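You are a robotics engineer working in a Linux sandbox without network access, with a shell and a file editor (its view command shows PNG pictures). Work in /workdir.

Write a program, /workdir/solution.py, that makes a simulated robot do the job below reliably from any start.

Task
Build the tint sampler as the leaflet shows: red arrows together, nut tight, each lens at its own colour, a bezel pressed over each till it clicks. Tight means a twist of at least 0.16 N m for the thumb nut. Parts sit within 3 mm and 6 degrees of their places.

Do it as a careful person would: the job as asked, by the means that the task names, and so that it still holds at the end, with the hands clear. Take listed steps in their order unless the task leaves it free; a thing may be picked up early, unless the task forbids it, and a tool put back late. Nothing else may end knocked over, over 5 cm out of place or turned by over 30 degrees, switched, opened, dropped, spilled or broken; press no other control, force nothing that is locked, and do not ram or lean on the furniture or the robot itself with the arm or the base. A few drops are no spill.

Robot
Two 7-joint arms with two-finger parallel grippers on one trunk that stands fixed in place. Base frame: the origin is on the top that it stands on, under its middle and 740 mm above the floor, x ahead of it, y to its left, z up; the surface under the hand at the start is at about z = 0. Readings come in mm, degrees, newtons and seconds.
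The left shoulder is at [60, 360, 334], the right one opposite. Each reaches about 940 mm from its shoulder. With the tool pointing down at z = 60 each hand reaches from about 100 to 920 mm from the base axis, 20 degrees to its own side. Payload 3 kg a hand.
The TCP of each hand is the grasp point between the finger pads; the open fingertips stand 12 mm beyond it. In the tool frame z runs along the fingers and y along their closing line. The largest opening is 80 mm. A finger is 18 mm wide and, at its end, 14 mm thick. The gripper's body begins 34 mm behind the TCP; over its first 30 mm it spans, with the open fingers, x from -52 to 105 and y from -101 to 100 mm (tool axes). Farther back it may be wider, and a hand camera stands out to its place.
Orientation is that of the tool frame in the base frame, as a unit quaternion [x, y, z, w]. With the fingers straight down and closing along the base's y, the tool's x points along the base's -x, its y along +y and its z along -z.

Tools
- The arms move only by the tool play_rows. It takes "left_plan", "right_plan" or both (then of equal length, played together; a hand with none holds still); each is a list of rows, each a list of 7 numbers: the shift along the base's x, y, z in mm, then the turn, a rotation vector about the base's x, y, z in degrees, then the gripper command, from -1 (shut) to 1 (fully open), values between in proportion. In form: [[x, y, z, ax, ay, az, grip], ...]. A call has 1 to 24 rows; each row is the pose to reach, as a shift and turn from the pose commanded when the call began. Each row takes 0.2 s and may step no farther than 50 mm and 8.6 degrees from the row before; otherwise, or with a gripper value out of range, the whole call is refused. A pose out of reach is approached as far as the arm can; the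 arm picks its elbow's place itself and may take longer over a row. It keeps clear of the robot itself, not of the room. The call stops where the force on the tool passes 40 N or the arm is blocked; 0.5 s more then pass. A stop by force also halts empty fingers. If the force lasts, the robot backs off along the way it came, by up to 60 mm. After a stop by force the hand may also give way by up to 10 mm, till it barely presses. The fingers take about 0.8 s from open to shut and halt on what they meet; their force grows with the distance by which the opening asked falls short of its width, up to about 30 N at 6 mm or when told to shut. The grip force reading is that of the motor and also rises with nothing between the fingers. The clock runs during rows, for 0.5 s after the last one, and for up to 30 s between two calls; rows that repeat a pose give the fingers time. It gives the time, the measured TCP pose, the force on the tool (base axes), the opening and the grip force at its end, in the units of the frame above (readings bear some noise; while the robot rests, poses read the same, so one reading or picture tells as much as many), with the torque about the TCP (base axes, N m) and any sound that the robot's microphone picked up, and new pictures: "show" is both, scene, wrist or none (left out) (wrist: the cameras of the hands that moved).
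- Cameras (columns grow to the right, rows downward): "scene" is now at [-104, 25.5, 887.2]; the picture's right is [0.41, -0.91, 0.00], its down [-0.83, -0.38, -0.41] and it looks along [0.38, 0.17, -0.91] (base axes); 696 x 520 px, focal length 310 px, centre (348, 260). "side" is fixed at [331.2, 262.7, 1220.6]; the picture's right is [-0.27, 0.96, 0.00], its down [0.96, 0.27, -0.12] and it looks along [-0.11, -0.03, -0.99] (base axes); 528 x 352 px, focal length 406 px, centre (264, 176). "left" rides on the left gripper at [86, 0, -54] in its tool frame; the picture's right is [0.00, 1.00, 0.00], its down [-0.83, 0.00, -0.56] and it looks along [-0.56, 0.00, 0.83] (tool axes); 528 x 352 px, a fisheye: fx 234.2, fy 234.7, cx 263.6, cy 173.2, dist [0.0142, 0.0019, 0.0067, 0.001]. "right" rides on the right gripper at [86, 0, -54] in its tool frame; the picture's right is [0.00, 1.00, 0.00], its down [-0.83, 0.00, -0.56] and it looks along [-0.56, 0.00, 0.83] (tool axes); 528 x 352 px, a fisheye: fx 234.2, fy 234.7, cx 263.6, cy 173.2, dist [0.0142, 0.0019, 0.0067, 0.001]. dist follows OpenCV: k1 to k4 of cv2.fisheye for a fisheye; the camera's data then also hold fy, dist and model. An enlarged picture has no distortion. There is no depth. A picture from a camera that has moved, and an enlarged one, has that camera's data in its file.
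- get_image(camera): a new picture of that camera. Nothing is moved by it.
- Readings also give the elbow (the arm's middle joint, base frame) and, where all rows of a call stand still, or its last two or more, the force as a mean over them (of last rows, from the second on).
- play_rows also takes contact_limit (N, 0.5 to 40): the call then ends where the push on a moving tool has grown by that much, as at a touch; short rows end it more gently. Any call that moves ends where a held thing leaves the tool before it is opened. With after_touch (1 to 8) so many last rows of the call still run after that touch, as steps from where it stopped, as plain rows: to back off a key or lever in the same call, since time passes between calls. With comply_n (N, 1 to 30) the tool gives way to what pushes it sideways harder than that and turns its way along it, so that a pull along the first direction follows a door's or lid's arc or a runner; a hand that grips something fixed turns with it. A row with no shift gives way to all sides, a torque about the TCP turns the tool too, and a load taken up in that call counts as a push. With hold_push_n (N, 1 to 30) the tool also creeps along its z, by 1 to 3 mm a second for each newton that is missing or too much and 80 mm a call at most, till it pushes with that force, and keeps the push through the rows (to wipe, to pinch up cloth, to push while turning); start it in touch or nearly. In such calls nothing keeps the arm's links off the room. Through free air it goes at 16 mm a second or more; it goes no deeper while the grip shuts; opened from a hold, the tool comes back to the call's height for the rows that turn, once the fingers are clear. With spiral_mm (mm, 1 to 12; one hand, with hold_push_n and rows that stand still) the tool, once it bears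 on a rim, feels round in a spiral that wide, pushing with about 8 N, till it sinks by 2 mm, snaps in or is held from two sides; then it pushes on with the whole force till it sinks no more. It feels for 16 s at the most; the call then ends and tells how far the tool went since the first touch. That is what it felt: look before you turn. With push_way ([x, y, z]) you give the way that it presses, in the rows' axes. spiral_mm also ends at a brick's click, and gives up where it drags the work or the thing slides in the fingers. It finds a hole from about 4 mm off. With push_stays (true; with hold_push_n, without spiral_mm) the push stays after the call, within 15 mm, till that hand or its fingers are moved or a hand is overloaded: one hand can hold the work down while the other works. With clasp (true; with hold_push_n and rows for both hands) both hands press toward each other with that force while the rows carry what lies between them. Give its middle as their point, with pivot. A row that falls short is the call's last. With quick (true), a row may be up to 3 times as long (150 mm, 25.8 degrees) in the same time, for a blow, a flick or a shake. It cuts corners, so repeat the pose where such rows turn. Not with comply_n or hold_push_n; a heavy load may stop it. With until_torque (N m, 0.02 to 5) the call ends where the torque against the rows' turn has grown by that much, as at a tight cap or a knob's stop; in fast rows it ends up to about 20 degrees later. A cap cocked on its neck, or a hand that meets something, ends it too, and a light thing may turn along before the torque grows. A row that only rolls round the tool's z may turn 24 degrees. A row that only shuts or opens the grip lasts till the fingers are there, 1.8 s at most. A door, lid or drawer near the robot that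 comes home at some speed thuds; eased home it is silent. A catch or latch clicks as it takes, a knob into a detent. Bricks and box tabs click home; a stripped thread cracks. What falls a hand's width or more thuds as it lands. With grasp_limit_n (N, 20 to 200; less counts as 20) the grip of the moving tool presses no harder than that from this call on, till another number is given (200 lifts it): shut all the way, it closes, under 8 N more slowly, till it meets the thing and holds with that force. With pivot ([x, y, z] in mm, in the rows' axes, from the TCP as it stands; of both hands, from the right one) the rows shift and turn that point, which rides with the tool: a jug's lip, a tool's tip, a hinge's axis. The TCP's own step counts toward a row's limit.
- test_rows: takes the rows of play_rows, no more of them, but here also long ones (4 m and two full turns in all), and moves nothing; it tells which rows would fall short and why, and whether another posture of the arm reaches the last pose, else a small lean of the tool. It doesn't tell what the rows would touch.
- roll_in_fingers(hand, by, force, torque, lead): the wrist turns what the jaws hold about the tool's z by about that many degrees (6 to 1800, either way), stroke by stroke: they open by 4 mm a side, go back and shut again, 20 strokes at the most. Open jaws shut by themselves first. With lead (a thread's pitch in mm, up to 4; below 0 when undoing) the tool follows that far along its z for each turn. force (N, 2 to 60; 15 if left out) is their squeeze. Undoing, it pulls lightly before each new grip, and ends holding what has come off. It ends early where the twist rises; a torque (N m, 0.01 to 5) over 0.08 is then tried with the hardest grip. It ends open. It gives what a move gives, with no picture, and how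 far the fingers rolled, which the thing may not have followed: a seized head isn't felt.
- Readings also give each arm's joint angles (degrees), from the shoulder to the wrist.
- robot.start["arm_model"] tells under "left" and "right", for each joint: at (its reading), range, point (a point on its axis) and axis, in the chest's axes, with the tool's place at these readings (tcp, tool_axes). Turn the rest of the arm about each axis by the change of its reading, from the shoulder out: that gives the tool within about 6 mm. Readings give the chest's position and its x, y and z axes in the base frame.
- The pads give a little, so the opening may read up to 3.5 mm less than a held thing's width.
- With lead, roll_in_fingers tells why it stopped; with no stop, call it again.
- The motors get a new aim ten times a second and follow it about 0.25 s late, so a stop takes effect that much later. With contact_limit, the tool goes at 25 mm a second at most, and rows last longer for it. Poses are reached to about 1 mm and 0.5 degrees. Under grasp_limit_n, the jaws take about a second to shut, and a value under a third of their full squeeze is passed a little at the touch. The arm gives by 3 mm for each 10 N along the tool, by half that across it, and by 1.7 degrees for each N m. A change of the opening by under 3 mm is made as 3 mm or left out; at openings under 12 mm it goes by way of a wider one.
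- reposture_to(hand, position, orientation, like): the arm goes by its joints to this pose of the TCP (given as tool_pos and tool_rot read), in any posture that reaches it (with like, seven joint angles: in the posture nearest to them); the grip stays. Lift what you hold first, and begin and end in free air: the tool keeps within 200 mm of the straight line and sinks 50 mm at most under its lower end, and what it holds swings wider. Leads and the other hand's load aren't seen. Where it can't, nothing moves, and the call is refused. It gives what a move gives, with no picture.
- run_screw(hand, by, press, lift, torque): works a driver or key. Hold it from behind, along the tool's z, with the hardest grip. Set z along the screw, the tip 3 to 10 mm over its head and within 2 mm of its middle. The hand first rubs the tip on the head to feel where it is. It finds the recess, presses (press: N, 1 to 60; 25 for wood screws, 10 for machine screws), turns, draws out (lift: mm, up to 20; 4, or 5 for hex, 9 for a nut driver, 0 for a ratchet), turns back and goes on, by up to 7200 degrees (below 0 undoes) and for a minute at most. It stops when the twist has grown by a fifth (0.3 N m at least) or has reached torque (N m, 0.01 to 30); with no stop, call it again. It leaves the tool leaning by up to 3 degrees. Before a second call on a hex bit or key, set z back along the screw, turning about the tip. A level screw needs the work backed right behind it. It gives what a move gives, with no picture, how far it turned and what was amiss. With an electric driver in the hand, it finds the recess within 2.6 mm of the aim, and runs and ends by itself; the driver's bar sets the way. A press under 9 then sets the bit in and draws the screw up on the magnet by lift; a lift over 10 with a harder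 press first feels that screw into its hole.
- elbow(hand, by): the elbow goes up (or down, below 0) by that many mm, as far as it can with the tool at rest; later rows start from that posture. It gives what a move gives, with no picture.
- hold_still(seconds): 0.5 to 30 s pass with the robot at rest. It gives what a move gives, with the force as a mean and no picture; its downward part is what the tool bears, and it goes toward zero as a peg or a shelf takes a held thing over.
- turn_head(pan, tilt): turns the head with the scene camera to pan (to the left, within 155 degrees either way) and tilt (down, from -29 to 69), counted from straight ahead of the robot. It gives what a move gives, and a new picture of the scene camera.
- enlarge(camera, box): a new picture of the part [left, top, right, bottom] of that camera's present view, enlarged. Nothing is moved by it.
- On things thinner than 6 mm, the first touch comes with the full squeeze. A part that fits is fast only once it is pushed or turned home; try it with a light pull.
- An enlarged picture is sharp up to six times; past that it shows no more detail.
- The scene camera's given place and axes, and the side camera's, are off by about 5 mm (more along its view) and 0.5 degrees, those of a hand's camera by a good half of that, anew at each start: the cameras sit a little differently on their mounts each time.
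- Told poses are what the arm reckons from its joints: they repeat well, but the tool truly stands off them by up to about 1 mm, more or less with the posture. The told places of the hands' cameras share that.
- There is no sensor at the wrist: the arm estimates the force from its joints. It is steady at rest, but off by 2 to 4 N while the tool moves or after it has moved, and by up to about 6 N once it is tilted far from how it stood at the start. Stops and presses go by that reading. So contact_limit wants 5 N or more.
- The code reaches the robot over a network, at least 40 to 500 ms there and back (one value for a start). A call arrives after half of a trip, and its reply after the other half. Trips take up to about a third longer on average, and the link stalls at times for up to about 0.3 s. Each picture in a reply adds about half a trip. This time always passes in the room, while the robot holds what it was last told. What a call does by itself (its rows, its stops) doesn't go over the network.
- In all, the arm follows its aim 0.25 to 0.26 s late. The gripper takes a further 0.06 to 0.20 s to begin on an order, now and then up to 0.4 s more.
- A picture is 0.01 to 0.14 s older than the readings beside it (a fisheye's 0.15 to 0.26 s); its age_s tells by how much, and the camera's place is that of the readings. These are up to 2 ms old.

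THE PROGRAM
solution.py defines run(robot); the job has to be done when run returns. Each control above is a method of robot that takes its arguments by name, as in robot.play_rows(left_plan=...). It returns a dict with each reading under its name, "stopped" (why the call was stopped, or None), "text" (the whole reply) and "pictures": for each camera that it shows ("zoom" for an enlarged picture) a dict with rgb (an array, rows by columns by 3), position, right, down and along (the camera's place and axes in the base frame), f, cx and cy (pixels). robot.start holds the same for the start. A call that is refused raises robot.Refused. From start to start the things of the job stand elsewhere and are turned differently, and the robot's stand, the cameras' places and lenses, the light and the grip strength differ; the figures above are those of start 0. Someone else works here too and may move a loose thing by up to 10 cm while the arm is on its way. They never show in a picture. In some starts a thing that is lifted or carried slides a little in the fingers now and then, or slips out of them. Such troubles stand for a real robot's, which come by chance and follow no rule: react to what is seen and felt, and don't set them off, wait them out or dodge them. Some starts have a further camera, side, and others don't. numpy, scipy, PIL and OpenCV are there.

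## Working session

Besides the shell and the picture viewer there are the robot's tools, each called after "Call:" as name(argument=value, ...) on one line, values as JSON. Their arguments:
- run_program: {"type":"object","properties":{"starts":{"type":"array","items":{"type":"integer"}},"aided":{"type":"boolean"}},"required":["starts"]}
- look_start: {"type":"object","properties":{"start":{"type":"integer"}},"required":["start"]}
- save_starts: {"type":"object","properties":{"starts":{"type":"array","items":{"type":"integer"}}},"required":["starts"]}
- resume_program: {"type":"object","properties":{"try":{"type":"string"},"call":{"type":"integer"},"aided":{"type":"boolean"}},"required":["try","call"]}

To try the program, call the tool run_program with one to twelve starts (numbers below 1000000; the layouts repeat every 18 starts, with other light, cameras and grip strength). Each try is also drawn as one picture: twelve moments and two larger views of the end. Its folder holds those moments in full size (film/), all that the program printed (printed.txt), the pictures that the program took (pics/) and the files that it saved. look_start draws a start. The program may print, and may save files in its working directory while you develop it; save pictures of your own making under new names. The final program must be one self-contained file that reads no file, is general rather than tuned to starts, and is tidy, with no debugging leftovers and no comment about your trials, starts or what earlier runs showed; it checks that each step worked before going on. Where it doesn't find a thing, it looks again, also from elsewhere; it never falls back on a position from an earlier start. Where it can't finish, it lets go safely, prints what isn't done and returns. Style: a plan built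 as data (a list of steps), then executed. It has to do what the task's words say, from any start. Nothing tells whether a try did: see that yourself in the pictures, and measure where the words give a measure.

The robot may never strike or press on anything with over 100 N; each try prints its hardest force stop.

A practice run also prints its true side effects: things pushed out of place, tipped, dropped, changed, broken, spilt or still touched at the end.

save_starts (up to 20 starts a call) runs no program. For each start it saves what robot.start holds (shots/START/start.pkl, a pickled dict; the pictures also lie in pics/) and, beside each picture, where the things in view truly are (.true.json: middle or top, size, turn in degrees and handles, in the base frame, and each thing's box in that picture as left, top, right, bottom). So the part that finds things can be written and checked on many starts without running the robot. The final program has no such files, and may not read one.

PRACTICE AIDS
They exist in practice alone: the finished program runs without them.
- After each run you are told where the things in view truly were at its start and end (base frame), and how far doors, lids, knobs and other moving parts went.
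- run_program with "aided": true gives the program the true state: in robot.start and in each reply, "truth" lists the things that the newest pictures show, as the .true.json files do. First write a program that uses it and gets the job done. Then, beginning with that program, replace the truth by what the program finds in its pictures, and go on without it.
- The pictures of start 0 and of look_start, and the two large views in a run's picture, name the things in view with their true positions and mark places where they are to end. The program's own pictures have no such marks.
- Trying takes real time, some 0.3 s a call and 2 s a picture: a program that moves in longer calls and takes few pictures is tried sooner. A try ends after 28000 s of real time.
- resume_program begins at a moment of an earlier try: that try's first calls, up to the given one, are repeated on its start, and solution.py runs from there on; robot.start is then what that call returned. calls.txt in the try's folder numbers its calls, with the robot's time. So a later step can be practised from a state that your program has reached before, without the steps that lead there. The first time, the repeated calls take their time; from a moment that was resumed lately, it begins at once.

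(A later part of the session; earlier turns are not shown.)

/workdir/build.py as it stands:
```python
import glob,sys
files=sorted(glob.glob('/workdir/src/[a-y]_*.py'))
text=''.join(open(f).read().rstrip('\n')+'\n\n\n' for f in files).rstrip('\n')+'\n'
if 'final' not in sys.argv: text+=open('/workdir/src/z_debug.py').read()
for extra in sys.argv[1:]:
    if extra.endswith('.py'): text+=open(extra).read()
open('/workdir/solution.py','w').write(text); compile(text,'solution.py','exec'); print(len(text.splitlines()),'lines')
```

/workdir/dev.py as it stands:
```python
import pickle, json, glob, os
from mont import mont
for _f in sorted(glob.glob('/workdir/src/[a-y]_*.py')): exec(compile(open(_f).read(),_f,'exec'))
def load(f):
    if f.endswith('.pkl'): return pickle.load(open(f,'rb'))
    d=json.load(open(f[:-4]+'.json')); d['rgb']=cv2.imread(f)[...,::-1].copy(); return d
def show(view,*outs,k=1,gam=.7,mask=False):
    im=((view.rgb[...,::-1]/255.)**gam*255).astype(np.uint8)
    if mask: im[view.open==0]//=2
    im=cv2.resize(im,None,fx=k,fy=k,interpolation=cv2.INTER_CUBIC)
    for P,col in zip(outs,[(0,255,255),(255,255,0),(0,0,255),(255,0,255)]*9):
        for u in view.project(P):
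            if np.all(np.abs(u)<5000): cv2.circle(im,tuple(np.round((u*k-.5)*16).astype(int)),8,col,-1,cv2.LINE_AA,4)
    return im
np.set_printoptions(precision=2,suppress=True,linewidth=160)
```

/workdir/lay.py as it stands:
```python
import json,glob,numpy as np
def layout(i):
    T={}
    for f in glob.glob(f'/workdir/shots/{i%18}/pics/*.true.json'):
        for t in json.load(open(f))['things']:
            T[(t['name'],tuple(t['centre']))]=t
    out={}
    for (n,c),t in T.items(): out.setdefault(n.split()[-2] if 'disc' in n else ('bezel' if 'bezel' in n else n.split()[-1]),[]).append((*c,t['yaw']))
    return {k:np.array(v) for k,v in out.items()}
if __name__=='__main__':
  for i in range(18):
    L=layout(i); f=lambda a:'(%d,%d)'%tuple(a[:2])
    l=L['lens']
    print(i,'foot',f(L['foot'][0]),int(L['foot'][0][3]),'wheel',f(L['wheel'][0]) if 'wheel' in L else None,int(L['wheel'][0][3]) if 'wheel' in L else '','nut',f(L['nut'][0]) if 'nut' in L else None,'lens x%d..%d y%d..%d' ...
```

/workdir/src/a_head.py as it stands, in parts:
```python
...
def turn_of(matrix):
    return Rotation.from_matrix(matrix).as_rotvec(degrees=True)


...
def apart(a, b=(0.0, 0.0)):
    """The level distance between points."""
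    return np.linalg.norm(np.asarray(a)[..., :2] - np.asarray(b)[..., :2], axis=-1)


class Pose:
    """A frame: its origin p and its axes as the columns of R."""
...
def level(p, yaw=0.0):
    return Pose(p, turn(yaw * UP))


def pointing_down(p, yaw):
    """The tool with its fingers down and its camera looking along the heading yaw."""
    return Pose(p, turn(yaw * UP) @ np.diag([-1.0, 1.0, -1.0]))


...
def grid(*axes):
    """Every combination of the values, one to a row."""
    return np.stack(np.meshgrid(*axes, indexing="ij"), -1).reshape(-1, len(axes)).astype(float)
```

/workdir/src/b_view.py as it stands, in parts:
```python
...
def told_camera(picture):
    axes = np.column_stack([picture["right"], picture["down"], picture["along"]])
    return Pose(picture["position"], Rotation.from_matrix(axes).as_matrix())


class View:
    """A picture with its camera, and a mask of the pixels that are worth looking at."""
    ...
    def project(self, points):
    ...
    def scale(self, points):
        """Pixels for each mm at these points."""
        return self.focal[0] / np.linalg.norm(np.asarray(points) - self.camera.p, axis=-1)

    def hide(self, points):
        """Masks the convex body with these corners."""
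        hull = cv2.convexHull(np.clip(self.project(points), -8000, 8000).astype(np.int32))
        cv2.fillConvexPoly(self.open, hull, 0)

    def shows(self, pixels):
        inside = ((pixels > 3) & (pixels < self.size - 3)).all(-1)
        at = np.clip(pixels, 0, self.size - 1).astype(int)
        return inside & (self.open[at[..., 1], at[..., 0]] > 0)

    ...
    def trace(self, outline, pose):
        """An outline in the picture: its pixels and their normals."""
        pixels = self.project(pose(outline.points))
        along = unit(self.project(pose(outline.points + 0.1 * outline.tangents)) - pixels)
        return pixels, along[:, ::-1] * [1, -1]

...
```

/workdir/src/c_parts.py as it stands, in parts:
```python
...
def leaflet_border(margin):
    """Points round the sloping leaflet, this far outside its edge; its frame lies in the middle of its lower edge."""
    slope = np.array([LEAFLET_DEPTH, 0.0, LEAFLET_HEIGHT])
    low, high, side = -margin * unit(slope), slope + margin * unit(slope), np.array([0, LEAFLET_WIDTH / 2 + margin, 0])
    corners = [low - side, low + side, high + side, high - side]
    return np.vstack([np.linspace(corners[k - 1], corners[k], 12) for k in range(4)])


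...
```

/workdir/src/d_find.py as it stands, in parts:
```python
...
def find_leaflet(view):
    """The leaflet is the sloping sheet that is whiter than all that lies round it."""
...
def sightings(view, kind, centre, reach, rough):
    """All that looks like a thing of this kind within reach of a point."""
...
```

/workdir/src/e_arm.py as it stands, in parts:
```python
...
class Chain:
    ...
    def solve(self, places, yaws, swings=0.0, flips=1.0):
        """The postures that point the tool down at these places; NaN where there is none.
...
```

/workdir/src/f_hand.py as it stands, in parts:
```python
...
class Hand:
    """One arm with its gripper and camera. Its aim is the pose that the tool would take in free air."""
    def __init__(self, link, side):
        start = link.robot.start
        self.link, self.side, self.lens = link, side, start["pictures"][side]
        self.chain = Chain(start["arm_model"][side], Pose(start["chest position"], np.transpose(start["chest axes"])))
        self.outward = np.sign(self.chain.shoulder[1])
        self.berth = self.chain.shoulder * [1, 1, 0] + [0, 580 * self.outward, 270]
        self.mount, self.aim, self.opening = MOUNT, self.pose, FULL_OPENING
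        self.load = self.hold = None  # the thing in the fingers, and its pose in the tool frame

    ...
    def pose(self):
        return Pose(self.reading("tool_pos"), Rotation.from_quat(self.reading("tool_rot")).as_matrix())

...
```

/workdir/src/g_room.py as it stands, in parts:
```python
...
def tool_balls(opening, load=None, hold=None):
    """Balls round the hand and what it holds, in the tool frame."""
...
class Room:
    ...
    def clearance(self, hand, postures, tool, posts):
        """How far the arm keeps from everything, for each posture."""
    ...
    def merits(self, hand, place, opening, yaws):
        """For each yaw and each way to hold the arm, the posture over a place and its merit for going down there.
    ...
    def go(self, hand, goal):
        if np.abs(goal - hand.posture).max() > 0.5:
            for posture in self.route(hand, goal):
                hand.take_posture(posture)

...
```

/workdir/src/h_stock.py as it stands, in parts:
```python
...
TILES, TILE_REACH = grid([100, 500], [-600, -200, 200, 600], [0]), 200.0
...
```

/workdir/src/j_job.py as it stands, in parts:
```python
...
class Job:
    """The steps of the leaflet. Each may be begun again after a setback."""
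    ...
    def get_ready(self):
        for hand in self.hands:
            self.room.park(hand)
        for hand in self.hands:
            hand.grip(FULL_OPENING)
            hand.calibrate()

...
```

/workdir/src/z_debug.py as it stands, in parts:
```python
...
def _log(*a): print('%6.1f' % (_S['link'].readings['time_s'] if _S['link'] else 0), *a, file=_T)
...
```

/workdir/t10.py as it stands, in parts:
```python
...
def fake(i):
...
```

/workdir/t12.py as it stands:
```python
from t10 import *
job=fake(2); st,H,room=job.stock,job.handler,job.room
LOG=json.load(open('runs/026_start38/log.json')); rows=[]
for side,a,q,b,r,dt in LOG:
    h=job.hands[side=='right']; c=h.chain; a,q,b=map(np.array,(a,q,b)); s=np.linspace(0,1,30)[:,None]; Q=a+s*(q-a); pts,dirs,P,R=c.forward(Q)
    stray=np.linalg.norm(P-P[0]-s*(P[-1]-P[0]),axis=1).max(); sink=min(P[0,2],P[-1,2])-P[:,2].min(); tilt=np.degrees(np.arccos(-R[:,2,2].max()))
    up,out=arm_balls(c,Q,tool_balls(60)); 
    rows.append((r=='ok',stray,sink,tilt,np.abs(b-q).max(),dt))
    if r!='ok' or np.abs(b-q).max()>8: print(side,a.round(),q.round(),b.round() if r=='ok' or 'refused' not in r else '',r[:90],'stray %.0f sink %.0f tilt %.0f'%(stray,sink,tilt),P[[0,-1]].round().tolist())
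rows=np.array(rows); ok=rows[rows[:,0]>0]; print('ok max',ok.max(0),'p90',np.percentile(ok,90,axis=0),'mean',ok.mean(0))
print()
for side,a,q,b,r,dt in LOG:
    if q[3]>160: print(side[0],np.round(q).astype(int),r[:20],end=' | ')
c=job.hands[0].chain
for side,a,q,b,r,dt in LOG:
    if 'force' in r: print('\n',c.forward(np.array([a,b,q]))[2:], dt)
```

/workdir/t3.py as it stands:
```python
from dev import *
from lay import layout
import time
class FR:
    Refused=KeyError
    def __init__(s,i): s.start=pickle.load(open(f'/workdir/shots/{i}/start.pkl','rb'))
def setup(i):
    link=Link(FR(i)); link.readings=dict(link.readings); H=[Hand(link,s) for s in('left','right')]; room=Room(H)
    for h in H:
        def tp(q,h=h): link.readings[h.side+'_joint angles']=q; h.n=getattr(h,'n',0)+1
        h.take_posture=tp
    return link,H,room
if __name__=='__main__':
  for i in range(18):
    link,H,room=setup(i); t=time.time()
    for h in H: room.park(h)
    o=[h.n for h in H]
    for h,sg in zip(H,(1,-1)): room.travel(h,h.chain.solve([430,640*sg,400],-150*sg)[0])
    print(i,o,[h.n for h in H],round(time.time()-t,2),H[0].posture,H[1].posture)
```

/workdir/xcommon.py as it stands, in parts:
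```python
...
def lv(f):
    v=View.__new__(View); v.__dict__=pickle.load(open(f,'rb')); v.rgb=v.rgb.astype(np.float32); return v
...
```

View /workdir/v/a.png

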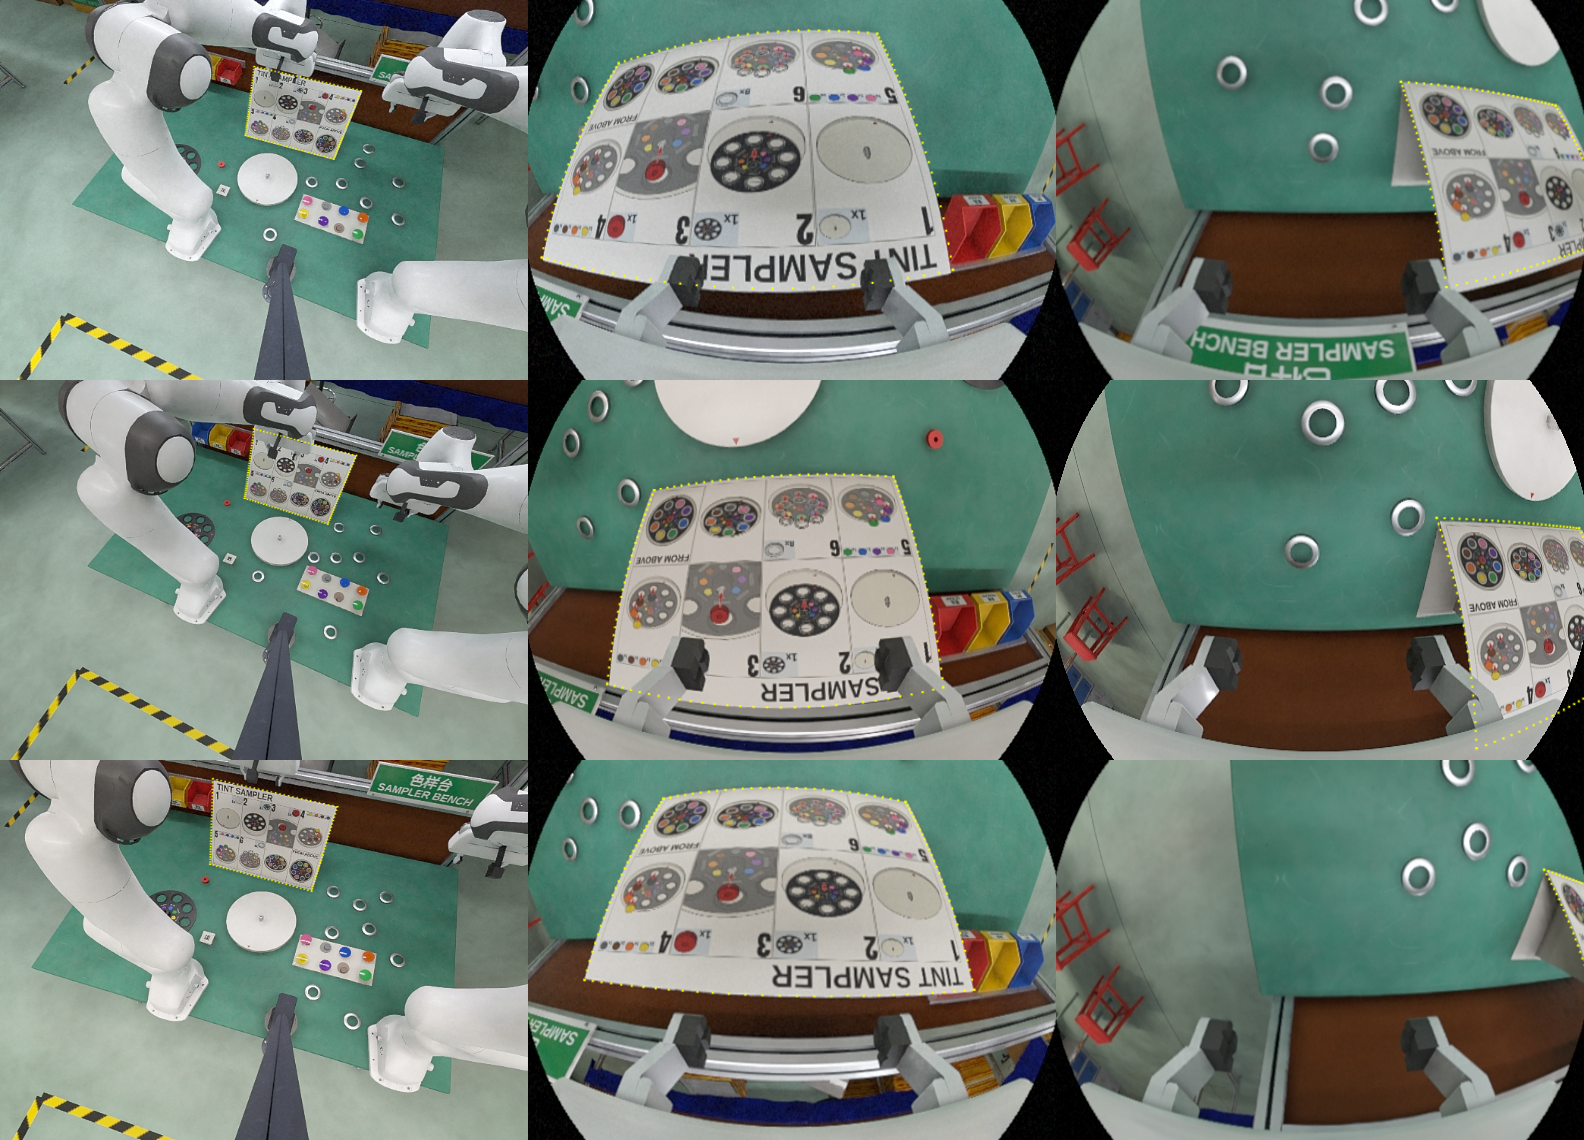

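```bash
cd /workdir && sed -i 's/^LEAFLET_DEPTH, LEAFLET_WIDTH, LEAFLET_HEIGHT = .*/LEAFLET_DEPTH, LEAFLET_WIDTH, LEAFLET_HEIGHT = 151.0, 422.0, 264.0/' src/c_parts.py && cat > t14.py <<'E'
exec(open('xcommon.py').read())
from t3 import FR
for i in range(18):
    s=FR(i).start; P=s['pictures']; f=find_leaflet(View(P['scene'],told_camera(P['scene'])))
    print(i,f.pose.p,f.pose.yaw,round(f.support,2),np.round(s['left_tool_pos']),np.round(s['right_tool_pos']),np.round(s['chest position']), np.round(s['arm_model']['left']['point'][0]))
for d in sorted(glob.glob('runs/02[012]_start*')):
    x=pickle.load(open(d+'/s.pkl','rb'))
    try: v=lv(d+'/s.pkl'); 
    except Exception as e: print(e); continue
    if isinstance(v.camera,tuple): v.camera=Pose(*v.camera)
    f=find_leaflet(v); print(d,int(d.split('start')[1])%18,f.pose.p,f.pose.yaw,round(f.support,2))
E
python t14.py
```

```text
0 [508. 305.   0.] 0.0 0.93 [595. 296. 303.] [ 523. -169.  350.] [ -0.  -0. 334.] [ 60. 360.   0.]
1 [550. 185.  -0.] -2.0 0.88 [532. 207. 349.] [ 598. -286.  313.] [ -0.   0. 334.] [ 60. 360.   0.]
2 [555. 170.   0.] 1.0 0.85 [656. 204. 268.] [ 583. -217.  326.] [  0.   0. 334.] [ 60. 360.   0.]
3 [581. 238.  -0.] -1.0 0.66 [500. 296. 340.] [ 493. -211.  314.] [ -0.   0. 334.] [ 60. 360.   0.]
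4 [527. 145.   0.] 2.0 0.94 [623. 231. 300.] [ 564. -200.  336.] [ -0.  -0. 334.] [ 60. 360.   0.]
5 [561. 229.   0.] 6.000000000000001 0.99 [648. 258. 331.] [ 641. -184.  350.] [  0.   0. 334.] [ 60. 360.   0.]
6 [578. 235.   0.] 0.0 0.61 [550. 140. 301.] [ 578. -283.  289.] [  0.  -0. 334.] [ 60. 360.   0.]
7 [572. 206.   0.] 3.0000000000000004 0.92 [563. 250. 320.] [ 532. -182.  259.] [ -0.   0. 334.] [ 60. 360.   0.]
8 [429. 330.   0.] 2.0 0.89 [618. 327. 311.] [ 529. -178.  256.] [  0.  -0. 334.] [ 60. 360.   0.]
9 [ 533. -210.   -0.] -2.0 0.84 [ 586. -117.  254.] [  69. -780.  329.] [ -0.  -0. 334.] [ 60. 360.   0.]
10 [527. 277.   0.] 0.0 0.71 [466. 271. 348.] [ 549. -140.  257.] [ -0.   0. 334.] [ 60. 360.   0.]
11 [538. 226.  -0.] -1.0 1.0 [633. 242. 350.] [ 563. -405.  265.] [  0.   0. 334.] [ 60. 360.   0.]
12 [552. 145.  -0.] -3.0000000000000004 0.91 [614.  79. 279.] [ 511. -366.  315.] [  0.   0. 334.] [ 60. 360.   0.]
13 [569. 151.  -0.] -6.000000000000001 0.61 [624. -12. 271.] [ 449. -370.  278.] [ -0.  -0. 334.] [ 60. 360.   0.]
14 [575. 260.  -0.] -2.0 0.67 [549.  89. 319.] [ 501. -290.  305.] [ -0.   0. 334.] [ 60. 360.   0.]
15 [516. 252.   0.] 0.0 0.85 [487. 276. 287.] [ 474. -210.  344.] [  0.  -0. 334.] [ 60. 360.   0.]
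16 [558. 117.   0.] 2.0 0.9 [519. 199. 340.] [ 585. -273.  255.] [ -0.  -0. 334.] [ 60. 360.   0.]
17 [539. 157.   0.] 5.0 0.89 [618.  83. 267.] [ 501. -293.  252.] [  0.  -0. 334.] [ 60. 360.   0.]
runs/020_start20 2 [569. 173.   0.] 1.0 1.0
runs/021_start18 0 [516. 296.   0.] 0.0 0.99
runs/022_start22 4 [538. 137.   0.] 3.0000000000000004 0.97
runs/022_start25 7 [572. 218.   0.] 1.0 0.99
runs/022_start26 8 [424. 327.   0.] 3.0000000000000004 1.0
runs/022_start27 9 [ 533. -230.   -0.] -1.0 1.0
runs/022_start29 11 [552. 232.  -0.] -1.0 0.99
runs/022_start30 12 [555. 134.  -0.] -3.0000000000000004 1.0
runs/022_start33 15 [527. 265.   0.] 1.0 1.0
```

```bash
cd /workdir && python t12.py 2>&1 | cut -c1-1500; grep -n "SETBACK\|travel" runs/025_start38/trace.txt | cut -c1-200 | head -30
```

```text
left [  42.   14.  -86.  165. -134.  -20. -159.] [  42.    2.    0.  153.   -0.   26. -152.] [  53.    2.  -11.  153.    0.   26. -152.] ok stray 144 sink 11 tilt 16 [[238.0, 459.0, 90.0], [373.0, 80.0, 130.0]]
left [ 69. -20. -68. 165. -40.  29.  71.] [ 45.  -8. -79. 168. 148. -15.  63.]  reposture_to was refused: it found no way there; nothing moved stray 137 sink 3 tilt 23 [[393.0, 292.0, 129.0], [173.0, 488.0, 90.0]]
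left [ -24.    7.   -3.  155.    2.   18. -152.] [ 36.  20.   0. 125.  -0.  35. -42.] [ 10.  14.   0. 138.   0.  27. -86.] the left arm did not reach its posture: stopped (left hand): the force on the tool passed  stray 86 sink 0 tilt 0 [[417.0, 548.0, 90.0], [514.0, 32.0, 130.0]]
left [ -46.   23.   81.  150.  -44.   34. -141.] [ -99.   28.   85.  164.  -66.   31. -156.]  reposture_to was refused: it found no way there; nothing moved stray 30 sink 0 tilt 1 [[372.0, 78.0, 129.0], [381.0, 339.0, 90.0]]
left [-28.  12.  -1. 124.   0.  44. -82.] [-135.   27.   88.  166.  -67.   30.  -82.]  reposture_to was refused: it found no way there; nothing moved stray 94 sink 27 tilt 13 [[553.0, 625.0, 200.0], [331.0, 506.0, 90.0]]
left [-71.  17.  60. 153. 142. -23. -50.] [ 22.   2.   0. 162.  -0.  15.  76.] [ 12.   2.  10. 162.  -2.  15.  77.] ok stray 116 sink 8 tilt 15 [[302.0, 457.0, 90.0], [397.0, 223.0, 90.0]]
left [-31.  20.  81. 150. -40.  33.  78.] [-51.  27.  89. 167. -67.  30.  80.]  reposture_to was refused: it found no way there; nothing moved stray 9 sink 0 tilt 1 [[295.0, 12.0, 130.0], [231.0, 106.0, 90.0]]
right [  43.   19.  -58.  150. -140.  -25.   34.] [-24.   2.  -0. 153.   0.  26. -18.] [-14.   2. -10. 153.   0.  26. -18.] ok stray 103 sink 5 tilt 20 [[336.0, -378.0, 90.0], [444.0, -529.0, 130.0]]
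ok max [  1.   158.01  35.1   37.99  11.53  15.7 ] p90 [  1.   133.    25.98  26.06   3.58   5.01] mean [ 1.   65.46  9.06 10.65  2.05  3.5 ]

l [  42   14  -87  165 -133  -20 -160] ok | l [ -40  -22   71  164   43   30 -110] ok | l [106  30 -81 160  65  33 -65] ok | l [ 72 -22 -71 164 -43  30  73] ok | l [ 45  -8 -79 168 148 -15  63] reposture_to was ref | l [ -99   28   85  164  -66   31 -156] reposture_to was ref | l [  6   4   0 161   0  16 -62] ok | l [ 73 -22 -71 164 -43  30 -80] ok | l [ 100   16  -81  163 -132  -21 -136] ok | l [  96  -22  -71  164  -43   30 -147] ok | l [  72   15  -84  164 -133  -21  -73] ok | l [-135   27   88  166  -67   30  -82] reposture_to was ref | l [-51 -22  71 164  43  30 -19] ok | l [-85  29  82 161 -66  32  28] ok | l [-63  14  79 163 -43  20  85] ok | l [ 22   2   0 162   0  15  76] ok | l [-53 -22  71 164  43  30 -13] ok | l [-51  27  89 167 -67  30  80] reposture_to was ref | l [-65 -22  71 164  43  30  76] ok | l [-62   9  84 165 146 -17  12] ok | r [ -55  -22   71  164   43   30 -149] ok | r [  -6   17   79  162  131  -22 -113] ok | r [102  28 -86 165  66  30 -94] ok | r [-109   17   79  161  131  -22  -71] ok | r [-61 -22  71 164  43  30  -4] ok | r [-82 -22  71 164  43  30 -92] ok | r [-119  -27   90  168   67   29 -123] ok | 
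 (array([[417.48, 547.72,  89.63],
       [554.08, 274.82, 113.33],
       [514.11,  32.25, 129.89]]), array([[[ 0.53,  0.85,  0.  ],
        [ 0.85, -0.53, -0.  ],
        [-0.  ,  0.  , -1.  ]],

       [[ 0.1 ,  0.99,  0.01],
        [ 0.99, -0.1 , -0.  ],
        [-0.  ,  0.01, -1.  ]],

       [[-0.21,  0.98, -0.  ],
        [ 0.98,  0.21,  0.  ],
        [ 0.  , -0.  , -1.  ]]])) 2.5999999999999943
7:  30.0   travel right merit 30.6 [344. 179.  90.] yaw 65 [ 62.  31.   0. 114.  -1.  35.  -2.]
9:  42.7   travel left merit 29.9 [403. 506.  91.] yaw 30 [ 55.  14. -69. 158.  39.  21. -21.]
11:  53.8    SETBACK reposture_to was refused: it found no way there; nothing moved call 30
12:  57.5   travel left merit 33.3 [403. 507.  90.] yaw 90 [ 66.  31. -76. 155.  64.  34.  22.]
13:  71.1    SETBACK reposture_to was refused: it found no way there; nothing moved call 37
14:  71.1    SETBACK reposture_to was refused: it found no way there; nothing moved call 37
15:  71.1    SETBACK reposture_to was refused: it found no way there; nothing moved call 37
16:  71.1    SETBACK reposture_to was refused: it found no way there; nothing moved call 37
17:  71.1    SETBACK reposture_to was refused: it found no way there; nothing moved call 37
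18:  71.1    SETBACK reposture_to was refused: it found no way there; nothing moved call 37
19:  75.2    SETBACK reposture_to was refused: it found no way there; nothing moved call 38
```

```bash
cd /workdir && sed -n 24,50p runs/025_start38/calls.txt | cut -c1-330; cat runs/025_start38/trace.txt | cut -c1-220 | head -14; ls runs/025_start38
```

```text
24 44.0 s play_rows
25 44.3 s get_image
26 46.5 s play_rows
27 48.7 s play_rows
28 50.5 s play_rows
29 52.6 s play_rows
30 53.8 s play_rows
31 57.5 s reposture_to
32 58.9 s play_rows
33 61.1 s play_rows
34 62.2 s play_rows
35 63.7 s play_rows
36 67.8 s reposture_to
37 71.1 s reposture_to
38 75.2 s reposture_to
39 78.8 s reposture_to
40 81.4 s reposture_to
   0.0 == STEP get the hands ready call 0
  10.6   calibrate True [ 83.99   1.87 -58.11]
  10.6   calibrate True [ 86.63   0.25 -59.27]
  10.6 == STEP put the wheel on the foot, arrows together call 6
  13.2   round {'foot': [0.85], 'wheel': [0.54], 'nut': [0.79], 'bezel': [0.83, 0.82, 0.79, 0.78, 0.78, 0.77, 0.75, 0.69], 'lens': [0.9, 0.86, 0.77, 0.77, 0.75, 0.75, 0.72, 0.71]}
  13.2   survey [('foot', 344.0, 179.0), ('wheel', 407.0, 505.0), ('nut', 459.0, 334.0), ('bezel', 589.0, -262.0), ('bezel', 405.0, -323.0), ('bezel', 570.0, -143.0), ('bezel', 492.0, -191.0), ('bezel', 495.0, -16.0), ('
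  30.0   travel right merit 30.6 [344. 179.  90.] yaw 65 [ 62.  31.   0. 114.  -1.  35.  -2.]
  30.0   sight foot [340.17 180.13  -0.04] yaw 179.8 tilt 0.0 was [344.2  179.18  -0.32] [1.0] v001_foot
  42.7   travel left merit 29.9 [403. 506.  91.] yaw 30 [ 55.  14. -69. 158.  39.  21. -21.]
  44.0   sight wheel [403.12 507.01   0.76] yaw 88.8 tilt 0.0 was [402.76 506.28  -0.3 ] [0.79, 0.79, 0.78] v002_wheel
  53.8    SETBACK reposture_to was refused: it found no way there; nothing moved call 30
  57.5   travel left merit 33.3 [403. 507.  90.] yaw 90 [ 66.  31. -76. 155.  64.  34.  22.]
  71.1    SETBACK reposture_to was refused: it found no way there; nothing moved call 37
  71.1    SETBACK reposture_to was refused: it found no way there; nothing moved call 37
calls.txt
film
film.png
pics
printed.txt
solution.py
trace.txt
v001_foot.pkl
v002_wheel.pkl
```

```bash
cd /workdir && python - <<'E'
import re
p='src/z_debug.py'; s=open(p).read()
s+='''
def _tp(h, q, o=Hand.take_posture):
    a = h.posture
    try: o(h, q)
    except Setback as e:
        _log('   LEG', h.side, a.round().tolist(), q.round().tolist(), h.load and h.load.name); raise
Hand.take_posture = _tp
'''
open(p,'w').write(s)
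E
cat > x2.py <<'E'
def run(robot):
    import pickle
    s=pickle.load(open('/workdir/shots/2/start.pkl','rb'))
    class R:
        def __getattr__(self,n): return getattr(robot,n)
    r=R(); r.start=s; job=Job(r); job.link('hold_still',seconds=.5)
    for h in job.hands: h.aim=h.pose; print(h.side,h.pose.p,h.posture)
    L=job.hands[0]; room=job.room; room.leaflet=level([555,170,0],1)
    job.stock.foot.pose=level([340,180,0],179.8); job.stock.wheel.pose=level([403,507,0],150)
    m,P=room.merits(L,np.array([340,180,90.]),80,179.8+grid([-70, 70], range(-45, 46, 15)).sum(1))
    idx=np.dstack(np.unravel_index(np.argsort(-m.ravel()),m.shape))[0]
    for k in idx[:60:4]:
        q=P[tuple(k)]; a=L.posture
        try: room.go(L,q); print('ok',round(m[tuple(k)],1),q.round())
        except Setback as e: print('NO',round(m[tuple(k)],1),a.round(),q.round(),str(e)[-40:])
E
python build.py x2.py
```

```text
1632 lines
```

Call:
resume_program(try="025_start38", call=37)

```text
start 38: the program ran to its end; ended at 126 s after 24 calls; force stops 0; side effects: none; picture: runs/027_start38/film.png
truly, at the start (base frame, mm): sampler foot middle [340.0, 180.0, 29.0], turned -90.0 degrees; lens wheel middle [403.0, 507.0, 12.0], turned 179.0 degrees; tinted lens disc middle [300.0, -85.0, 23.0], turned -90.0 degrees; tinted lens disc middle [227.0, -151.0, 23.0], turned -88.0 degrees; tinted lens disc middle [301.0, -226.0, 23.0], turned -88.0 degrees; tinted lens disc middle [238.0, -11.0, 23.0], turned -113.0 degrees; tinted lens disc middle [227.0, -228.0, 23.0], turned -94.0 degrees; tinted lens disc middle [296.0, -158.0, 23.0], turned -81.0 degrees; tinted lens disc middle [230.0, -85.0, 23.0], turned -99.0 degrees; tinted lens disc middle [300.0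, -15.0, 23.0], turned -90.0 degrees; thumb nut middle [455.0, 336.0, 8.0], turned -85.0 degrees; bezel ring middle [399.0, 6.0, 5.0], turned -5.0 degrees; bezel ring middle [129.0, 68.0, 5.0], turned -114.0 degrees; bezel ring middle [401.0, -324.0, 5.0], turned 94.0 degrees; bezel ring middle [399.0, -107.0, 5.0], turned 165.0 degrees; bezel ring middle [490.0, -15.0, 5.0], turned 155.0 degrees
truly, at the end (base frame, mm): sampler foot middle [340.0, 180.0, 29.0], turned -90.0 degrees; lens wheel middle [402.0, 507.0, 12.0], turned -122.0 degrees; tinted lens disc middle [300.0, -85.0, 23.0], turned -90.0 degrees; tinted lens disc middle [227.0, -151.0, 23.0], turned -88.0 degrees; tinted lens disc middle [301.0, -226.0, 23.0], turned -88.0 degrees; tinted lens disc middle [238.0, -11.0, 23.0], turned -113.0 degrees; tinted lens disc middle [227.0, -228.0, 23.0], turned -94.0 degrees; tinted lens disc middle [296.0, -158.0, 23.0], turned -81.0 degrees; tinted lens disc middle [230.0, -85.0, 23.0], turned -99.0 degrees; tinted lens disc middle [300.0, -15.0, 23.0], turned -90.0 degrees; thumb nut middle [455.0, 336.0, 8.0], turned -85.0 degrees; bezel ring middle [399.0, 6.0, 5.0], turned -5.0 degrees; bezel ring middle [129.0, 68.0, 5.0], turned -114.0 degrees; bezel ring middle [401.0, -324.0, 5.0], turned 94.0 degrees; bezel ring middle [399.0, -107.0, 5.0], turned 165.0 degrees; bezel ring middle [490.0, -15.0, 5.0], turned 155.0 degrees
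left [413.8 133.6 130.4] [-54.9  21.4  81.3 150.1 -41.2  33.6  -3.3]
right [  60.5 -939.6  269.9] [-88.5   9.2  -1.5 116.3   0.2  54.8 -90.1]
NO 27.6 [-55.  21.  81. 150. -41.  34.  -3.] [-67.  29.  83. 162. -66.  32. -17.] ed: it found no way there; nothing moved
NO 27.4 [-55.  21.  81. 150. -41.  34.  -3.] [-67.  29.  83. 162. -66.  32. -47.] ed: it found no way there; nothing moved
NO 26.6 [-55.  21.  81. 150. -41.  34.  -3.] [ -67.   29.   83.  162.  -66.   32. -142.] ed: it found no way there; nothing moved
ok 25.0 [-65.  13.  86. 165. -43.  19.  -2.]
ok 25.0 [-48. -29.  97. 162.  66.  32.  68.]
ok 24.9 [-65.  13.  86. 165. -43.  19. -32.]
ok 24.7 [-65.  13.  86. 165. -43.  19. -62.]
ok 24.4 [-65.  13.  86. 165. -43.  19. -92.]
ok 23.8 [-48. -29.  97. 162.  66.  32.  98.]
ok 22.7 [113. -29. -97. 162. -66.  32. -17.]
ok 22.7 [ 113.  -29.  -97.  162.  -66.   32. -127.]
ok 22.7 [113. -29. -97. 162. -66.  32.  13.]
ok 22.5 [ 33.  -1.  -0. 168.   0.  13. -47.]
ok 22.5 [-50. -13.  94. 165.  43.  19. -77.]
ok 22.5 [ 33.  -1.  -0. 168.   0.  13.  98.]
```

```bash
cd /workdir && cat > t15.py <<'E'
from t10 import *
job=fake(2); room=job.room; h=job.hands[0]; c=h.chain; room.leaflet=level([2000,0,0])
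posts=np.array([(0,0,5000,0),*room.fixtures],float)
for z in (90,15):
  print('z',z)
  for r in range(130,381,20):
    o=[]
    for sw in (0,30,45,60,75,90,105,120,135,150,165,180):
        p=c.shoulder*[1,1,0]+[r,0,z]; q=c.solve(p,0,sw)
        if np.isnan(q).any(): o.append('%14s'%'-'); continue
        q[0,6]=-45; cl=room.clearance(h,q,tool_balls(60),posts[1:])[0]
        o.append('%3d,%3d,%3d,%2d'%(q[0,3],q[0,4],q[0,5],min(cl,99)))
    print(r,'|'.join(o))
E
python t15.py
```

```text
z 90
130              -|             -|             -|             -|186,101,-33,-38|183,118,-19,-38|179,130,-15,-35|177,141,-13,-36|175,151,-12,-28|173,160,-12,-36|172,170,-12,-25|172,-179,-12,-17
150 202,  0, 25,-49|             -|             -|             -|             -|180,114,-22,-19|176,127,-17,-18|174,138,-15,-17|171,149,-13,-17|170,159,-13,-17|169,169,-13,-17|169,-179,-12,-17
170 196,  0, 15,-29|192, 65, 23,-41|             -|             -|             -|177,110,-26,-5|173,124,-19,-17|170,136,-16,-17|168,147,-15,-17|166,158,-14,-17|165,169,-14,-17|165,-179,-14,-4
190 192,  0, 12,-9|189, 57, 18,-20|             -|             -|             -|173,105,-32, 9|170,121,-22,-3|167,134,-18,-9|165,146,-16,-4|163,157,-15,-9|162,168,-15,-2|162,-179,-15,13
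210 189,  0, 10,10|185, 52, 15,-4|182, 78, 34,-24|             -|             -|170,101,-40,22|167,119,-25,16|164,132,-20,10|161,145,-18,14|159,156,-17,10|158,168,-16,16|158,-179,-16,31
230 185,  0, 10,28|182, 49, 15, 8|179, 74, 29,-11|             -|             -|167, 95,-54,38|164,116,-28,36|160,130,-22,30|158,143,-20,34|156,156,-18,30|155,168,-18,36|154,-179,-17,50
250 182,  0, 10,45|179, 47, 15,19|175, 71, 28, 2|             -|             -|             -|160,114,-32,55|157,129,-25,50|154,142,-21,54|152,155,-20,50|151,167,-19,55|151,-179,-19,69
270 178,  0, 10,58|175, 45, 15,28|172, 68, 28,17|             -|             -|             -|157,111,-36,75|153,127,-27,70|151,141,-23,74|149,154,-21,70|148,167,-21,75|147,-179,-20,89
290 175,  0, 11,66|172, 44, 16,37|169, 67, 28,33|             -|             -|             -|153,108,-42,95|150,125,-30,90|147,140,-25,94|145,153,-23,90|144,167,-22,95|143,-179,-22,99
310 171,  0, 12,75|169, 43, 17,48|165, 66, 29,51|             -|             -|             -|150,105,-48,99|146,124,-33,99|143,139,-28,99|141,153,-25,99|140,166,-24,99|139,-179,-23,99
330 168,  0, 13,83|165, 43, 18,64|162, 65, 31,69|             -|             -|             -|146,101,-56,99|143,122,-36,99|140,137,-30,99|137,152,-27,99|136,166,-25,99|136,-179,-25,99
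350 164,  0, 14,91|162, 42, 20,82|159, 65, 33,89|             -|             -|             -|142, 93,-72,99|139,120,-40,99|136,136,-32,99|133,151,-29,99|132,165,-27,99|132,-179,-27,99
370 161,  0, 15,99|158, 42, 21,99|155, 65, 35,99|             -|             -|             -|             -|135,118,-44,99|132,135,-35,99|129,150,-31,99|128,165,-29,99|127,-179,-29,99
z 15
130 190,  0,-40,-69|188, 33,-46,-80|186, 44,-54,-75|183,130, 44,-67|180,129, 31,-48|177,133, 21,-38|174,139, 15,-59|172,146, 10,-69|170,154,  8,-61|169,162,  6,-69|168,171,  5,-58|168,-179,  5,-37
150 189,  0,-33,-49|186, 36,-39,-60|184, 48,-47,-55|181,125, 47,-48|178,124, 30,-32|175,128, 19,-22|172,135, 12,-41|169,143,  8,-49|167,152,  5,-43|166,161,  4,-49|165,170,  3,-41|165,-179,  2,-22
170 187,  0,-28,-29|184, 37,-32,-40|181, 51,-39,-35|178,120, 49,-29|175,119, 29,-14|172,124, 16,-5|169,132,  9,-22|166,141,  5,-29|164,150,  3,-24|163,160,  1,-29|162,170,  0,-22|161,-179,  0,-4
190 184,  0,-23,-9|182, 38,-27,-20|179, 53,-33,-15|176, 62,-45,-9|172,115, 28, 4|169,120, 13,13|166,129,  6,-2|163,138,  2,-9|161,148,  0,-4|159,159,  0,-9|158,169, -1,-2|158,-179, -1,13
210 182,  0,-19,10|179, 39,-22, 0|176, 54,-26, 4|173, 65,-37, 9|170,111, 25,23|166,116,  9,31|163,126,  3,16|160,136,  0,10|158,147, -2,14|156,158, -3,10|155,169, -3,16|155,-179, -3,31
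230 179,  0,-15,30|177, 39,-17,19|174, 55,-20,24|170, 68,-28,29|167,106, 21,42|163,113,  5,50|160,123,  0,36|157,134, -3,30|155,145, -4,34|153,157, -5,30|152,168, -5,36|151,-179, -5,50
250 176,  0,-12,50|174, 39,-13,39|171, 56,-15,44|168, 71,-20,49|164,102, 15,61|160,109,  0,69|157,120, -4,55|154,132, -6,50|151,144, -7,54|149,156, -7,50|148,168, -8,55|148,-179, -8,69
270 173,  0, -9,69|171, 39,-10,59|168, 57,-10,64|165, 73,-11,69|161, 95,  2,81|157,104, -8,89|154,117, -9,75|150,130, -9,70|148,143, -9,74|146,155,-10,70|145,167,-10,75|144,-179,-10,89
290 170,  0, -7,77|168, 39, -6,76|165, 57, -6,81|161, 76, -2,89|             -|154, 98,-19,99|150,114,-14,95|147,128,-13,90|144,141,-12,94|142,154,-12,90|141,167,-12,95|141,-179,-12,99
310 167,  0, -4,84|165, 39, -3,90|162, 58, -1,97|158, 78,  6,99|             -|             -|147,111,-19,99|143,126,-16,99|141,140,-15,99|139,153,-14,99|137,166,-14,99|137,-179,-14,99
330 164,  0, -2,92|161, 39,  0,97|159, 58,  2,99|155, 82, 18,99|             -|             -|143,108,-26,99|140,124,-20,99|137,139,-18,99|135,153,-17,99|133,166,-16,99|133,-179,-16,99
350 161,  0,  0,99|158, 39,  2,99|155, 59,  6,99|             -|             -|             -|140,103,-34,99|136,122,-24,99|133,137,-21,99|131,152,-19,99|129,166,-18,99|129,-179,-18,99
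370 157,  0,  2,99|155, 39,  4,99|152, 60, 10,99|             -|             -|             -|136, 96,-47,99|132,120,-28,99|129,136,-24,99|127,151,-22,99|125,165,-21,99|125,-179,-20,99
```

```bash
cd /workdir && cat > t16.py <<'E'
exec(open('xcommon.py').read())
from t3 import FR
from lay import layout
OUT={}
for i in range(18):
    P=FR(i).start['pictures']; L=layout(i); known=[b[:2] for b in L['bezel']]; c=[]
    leaf=find_leaflet(View(P['scene'],told_camera(P['scene']))).pose
    for n in P:
        v=View(P[n],told_camera(P[n])); b=leaflet_border(10); v.hide(leaf(np.vstack([b,b*[1,1,0]])))
        F=[f for t in TILES if v.scale(t)>.2 and v.shows(v.project(t+grid([-150,0,150],[-150,0,150],[0]))).any() for f in sightings(v,'bezel',t,200,True)]
        d=[f.pose.p[:2]-k for f in F for k in known if apart(f.pose.p,k)<25]; d=np.median(d,0) if d else 0
        c+=[(f.support,*(f.pose.p[:2]-d)) for f in F if apart(f.pose.p,L['wheel'][0])>130 and apart(f.pose.p,L['lens']).min()>40]
    new=[]
    for s,x,y in sorted(c,reverse=True):
        if all(apart([x,y],k)>35 for k in known+[n[:2] for n in new]): new.append((x,y,s))
    B=np.array(known+[n[:2] for n in new[:3]]); OUT[i]=B.tolist()
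    r=lambda a:int(min(apart(a,[60,360]),apart(a,[60,-360])))
    print(i,[(int(x),int(y),round(s,2)) for x,y,s in new[:4]],'near:',[(k,int(a[0]),int(a[1]),r(a)) for k,A in [('b',B),('l',L['lens']),('n',L['nut']),('w',L['wheel']),('f',L['foot'])] for a in A if r(a)<(210 if k in'bln' else 300) or apart(a)<150])
json.dump(OUT,open('bezels.json','w'))
E
python t16.py
```

```text
0 [(239, -279, 0.79), (560, -160, 0.74), (345, 50, 0.71)] near: [('b', 74, 219, 141), ('b', 103, 67, 296), ('b', 239, -279, 197), ('w', 211, 591, 275), ('f', 290, 230, 264)]
1 [(300, -331, 0.71), (482, -262, 0.69), (382, -188, 0.63)] near: [('b', 93, -97, 265)]
2 [(488, -192, 0.79), (566, -143, 0.79), (585, -264, 0.79)] near: [('b', 129, 68, 300)]
3 [(524, -56, 0.71), (383, -118, 0.7), (640, -149, 0.69)] near: [('b', 99, 175, 189), ('b', 116, -160, 207), ('w', 262, 570, 291)]
4 [(525, -344, 0.82), (564, -172, 0.69), (433, -121, 0.62)] near: [('b', 112, 82, 282)]
5 [(574, -67, 0.7), (415, -272, 0.6)] near: [('b', 116, 167, 200), ('w', 317, 513, 299)]
6 [(197, -349, 0.77), (565, -193, 0.72), (353, -181, 0.67)] near: [('b', 197, -349, 137)]
7 [(573, -52, 0.88), (455, -179, 0.81), (396, -296, 0.66)] near: [('b', 94, -165, 197), ('w', 273, 562, 293)]
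8 [(206, -228, 0.72), (358, -215, 0.7), (275, 81, 0.64)] near: [('b', 206, -228, 196), ('l', 124, 76, 291), ('l', 130, 15, 352), ('f', 248, 257, 214)]
9 [(338, -712, 0.7), (430, -593, 0.67), (515, -684, 0.65)] near: [('b', -1, -491, 144), ('l', 174, -458, 150), ('f', 290, -270, 246)]
10 [(133, 56, 0.82), (455, -144, 0.76), (587, 11, 0.68)] near: [('b', 135, 227, 152), ('b', 133, 56, 312), ('f', 340, 280, 291)]
11 [(324, -329, 0.7), (544, -62, 0.68), (418, -216, 0.66)] near: [('b', 69, -214, 146), ('b', 128, -75, 293), ('w', 270, 515, 261)]
12 [(38, -153, 0.75), (395, -266, 0.73), (493, -247, 0.72)] near: [('b', 247, -325, 190), ('b', 38, -153, 207), ('f', 275, 165, 290)]
13 [(568, -178, 0.69), (497, -442, 0.68), (250, -442, 0.67)] near: [('b', 250, -442, 207), ('l', 237, -249, 208), ('l', 232, -325, 175), ('w', 318, 429, 267)]
14 [(124, -63, 0.81), (59, -188, 0.8), (585, -291, 0.73)] near: [('b', 124, -63, 303), ('b', 59, -188, 171)]
15 [(110, 61, 0.8), (133, -93, 0.69), (390, -55, 0.67)] near: [('b', 110, 61, 303), ('f', 297, 261, 256)]
16 [(474, -20, 0.76), (93, -167, 0.73), (425, -153, 0.61)] near: [('b', 93, -167, 195)]
17 [(571, -116, 0.78), (582, -225, 0.75), (461, -212, 0.66)] near: [('b', 114, -211, 158), ('b', 141, -33, 336), ('b', 247, -370, 187), ('w', 269, 512, 258)]
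```

```bash
cd /workdir && python - <<'E'
p='src/f_hand.py'; s=open(p).read()
s=s.replace("[0, 580 * self.outward, 270]","[0, 580 * self.outward, 330]")
open(p,'w').write(s)
E
cat > x2.py <<'E'
def run(robot):
    job=Job(robot); job.get_ready(); seen=set()
    for p in ([74,219,14],[197,-349,14],[-1,-491,14],[174,-458,32],[69,-214,14],[135,227,14]):
        for h in job.hands:
            o=[]
            for yaw in range(0,360,30):
                g=pointing_down(p,yaw); row=[*(g.p-h.pose.p),*turn_of(g.R@h.pose.R.T),0.6]
                r=robot.test_rows(**{h.side+'_plan':[np.round(row,2).tolist()]}); t=r['text']
                print(p,h.side,yaw,t,file=_T)
E
python build.py x2.py
```

```text
1626 lines
```

Call:
run_program(starts=[38])

```text
start 38: the program ran to its end; ended at 49 s after 150 calls; force stops 0; side effects: none; picture: runs/028_start38/film.png
truly, at the start (base frame, mm): sampler foot middle [340.0, 180.0, 29.0], turned -90.0 degrees; lens wheel middle [403.0, 507.0, 12.0], turned 179.0 degrees; tinted lens disc middle [300.0, -85.0, 23.0], turned -90.0 degrees; tinted lens disc middle [227.0, -151.0, 23.0], turned -88.0 degrees; tinted lens disc middle [301.0, -226.0, 23.0], turned -88.0 degrees; tinted lens disc middle [238.0, -11.0, 23.0], turned -113.0 degrees; tinted lens disc middle [227.0, -228.0, 23.0], turned -94.0 degrees; tinted lens disc middle [296.0, -158.0, 23.0], turned -81.0 degrees; tinted lens disc middle [230.0, -85.0, 23.0], turned -99.0 degrees; tinted lens disc middle [300.0, -15.0, 23.0], turned -90.0 degrees; thumb nut middle [455.0, 336.0, 8.0], turned -85.0 degrees; bezel ring middle [399.0, 6.0, 5.0], turned -5.0 degrees; bezel ring middle [129.0, 68.0, 5.0], turned -114.0 degrees; bezel ring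 middle [401.0, -324.0, 5.0], turned 94.0 degrees; bezel ring middle [399.0, -107.0, 5.0], turned 165.0 degrees; bezel ring middle [490.0, -15.0, 5.0], turned 155.0 degrees
truly, at the end (base frame, mm): sampler foot middle [340.0, 180.0, 29.0], turned -90.0 degrees; lens wheel middle [403.0, 507.0, 12.0], turned 179.0 degrees; tinted lens disc middle [300.0, -85.0, 23.0], turned -90.0 degrees; tinted lens disc middle [227.0, -151.0, 23.0], turned -88.0 degrees; tinted lens disc middle [301.0, -226.0, 23.0], turned -88.0 degrees; tinted lens disc middle [238.0, -11.0, 23.0], turned -113.0 degrees; tinted lens disc middle [227.0, -228.0, 23.0], turned -94.0 degrees; tinted lens disc middle [296.0, -158.0, 23.0], turned -81.0 degrees; tinted lens disc middle [230.0, -85.0, 23.0], turned -99.0 degrees; tinted lens disc middle [300.0, -15.0, 23.0], turned -90.0 degrees; thumb nut middle [455.0, 336.0, 8.0], turned -85.0 degrees; bezel ring middle [399.0, 6.0, 5.0], turned -5.0 degrees; bezel ring middle [129.0, 68.0, 5.0], turned -114.0 degrees; bezel ring middle [401.0, -324.0, 5.0], turned 94.0 degrees; bezel ring middle [399.0, -107.0, 5.0], turned 165.0 degrees; bezel ring middle [490.0, -15.0, 5.0], turned 155.0 degrees
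```

```bash
cd /workdir && python - <<'E'
import re,collections
t=open('runs/028_start38/trace.txt').read()
parts=re.split(r'\n(?=\[-?\d+, -?\d+, \d+\] )',t)[1:]
K=collections.OrderedDict(); rows=collections.OrderedDict()
for p in parts:
    m=re.match(r'(\[.*?\]) (\w+) (\d+) (.*)',p,re.S); body=re.sub(r'-?\d+(\.\d+)?','#',m[4]).strip()
    k=K.setdefault(body,(len(K),m[4].strip()))[0]; rows.setdefault((m[1],m[2]),[]).append(k)
for b,(k,ex) in K.items(): print(k,ex[:700])
for r,v in rows.items(): print(r,v)
E
```

```text
0 left hand would fall short: row 1 (row 1: joint 2, 4 at its end (1 is at the shoulder); short by 427.0 mm and 0.0 degrees; no clear posture reaches the last pose from here)
1 left hand would fall short: row 1 (row 1: joint 2, 4 at its end (1 is at the shoulder); short by 427.0 mm and 32.0 degrees; no clear posture reaches the last pose from here; it does with the tool turned by [29.0, 8.0, 0.0] degrees about the base axes)
2 left hand would fall short: row 1 (row 1: the arm would meet the robot's body; short by 441.0 mm and 100.0 degrees; no clear posture reaches the last pose from here)
3 left hand would fall short: row 1 (row 1: joint 2, 4, 7 at its end (1 is at the shoulder); short by 426.0 mm and 81.0 degrees; no clear posture reaches the last pose from here)
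4 right hand would fall short: row 1 (row 1: joint 2, 4 at its end (1 is at the shoulder); short by 838.0 mm and 0.0 degrees; no clear posture reaches the last pose from here)
5 right hand would fall short: row 1 (row 1: joint 2, 4 at its end (1 is at the shoulder); short by 837.0 mm and 42.0 degrees; no clear posture reaches the last pose from here; it does with the tool turned by [29.0, 8.0, 0.0] degrees about the base axes)
6 right hand would fall short: row 1 (row 1: joint 4 at its end (1 is at the shoulder); short by 841.0 mm and 63.0 degrees; no clear posture reaches the last pose from here; it does with the tool turned by [21.0, 21.0, 0.0] degrees about the base axes)
7 left hand would fall short: row 1 (row 1: the arm would meet the robot's body; short by 967.0 mm and 108.0 degrees; no clear posture reaches the last pose from here; it does with the tool turned by [-15.0, 26.0, 0.0] degrees about the base axes)
8 right hand would fall short: row 1 (row 1: joint 4 at its end (1 is at the shoulder); short by 300.0 mm and 0.0 degrees; no clear posture reaches the last pose from here)
9 right hand would fall short: row 1 (row 1: the arm would meet the robot's body; short by 318.0 mm and 55.0 degrees; no clear posture reaches the last pose from here)
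10 left hand would fall short: row 1 (row 1: joint 4 at its end (1 is at the shoulder); short by 1099.0 mm and 112.0 degrees; no clear posture reaches the last pose from here)
11 right hand would fall short: row 1 (row 1: the arm would meet the robot's body; short by 180.0 mm and 39.0 degrees; no clear posture reaches the last pose from here; it does with the tool turned by [29.0, -8.0, 0.0] degrees about the base axes)
12 right hand would fall short: row 1 (row 1: joint 4, 7 at its end (1 is at the shoulder); short by 203.0 mm and 52.0 degrees; another posture of the arm reaches the last pose)
13 right hand would fall short: row 1 (row 1: joint 2, 4, 7 at its end (1 is at the shoulder); short by 431.0 mm and 81.0 degrees; no clear posture reaches the last pose from here)
('[74, 219, 14]', 'left') [0, 0, 1, 1, 1, 0, 2, 3, 1, 0, 0, 0]
('[74, 219, 14]', 'right') [4, 4, 5, 6, 5, 4, 4, 4, 5, 4, 4, 4]
('[197, -349, 14]', 'left') [0, 0, 0, 0, 0, 1, 1, 7, 2, 2, 0, 0]
('[197, -349, 14]', 'right') [8, 8, 8, 8, 9, 5, 5, 5, 8, 8, 8, 8]
('[-1, -491, 14]', 'left') [2, 2, 0, 0, 0, 0, 0, 10, 2, 2, 2, 2]
('[-1, -491, 14]', 'right') [8, 8, 6, 5, 11, 9, 9, 8, 8, 8, 8, 8]
('[174, -458, 32]', 'left') [0, 0, 0, 0, 0, 0, 2, 2, 2, 2, 0, 0]
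('[174, -458, 32]', 'right') [6, 8, 8, 6, 6, 12, 11, 8, 8, 6, 8, 8]
('[69, -214, 14]', 'left') [0, 0, 0, 0, 1, 0, 0, 0, 1, 1, 1, 0]
('[69, -214, 14]', 'right') [9, 9, 9, 9, 11, 13, 9, 4, 5, 5, 5, 9]
('[135, 227, 14]', 'left') [0, 0, 0, 1, 1, 1, 2, 2, 0, 1, 0, 0]
('[135, 227, 14]', 'right') [4, 4, 9, 11, 6, 5, 4, 4, 4, 5, 4, 5]
```

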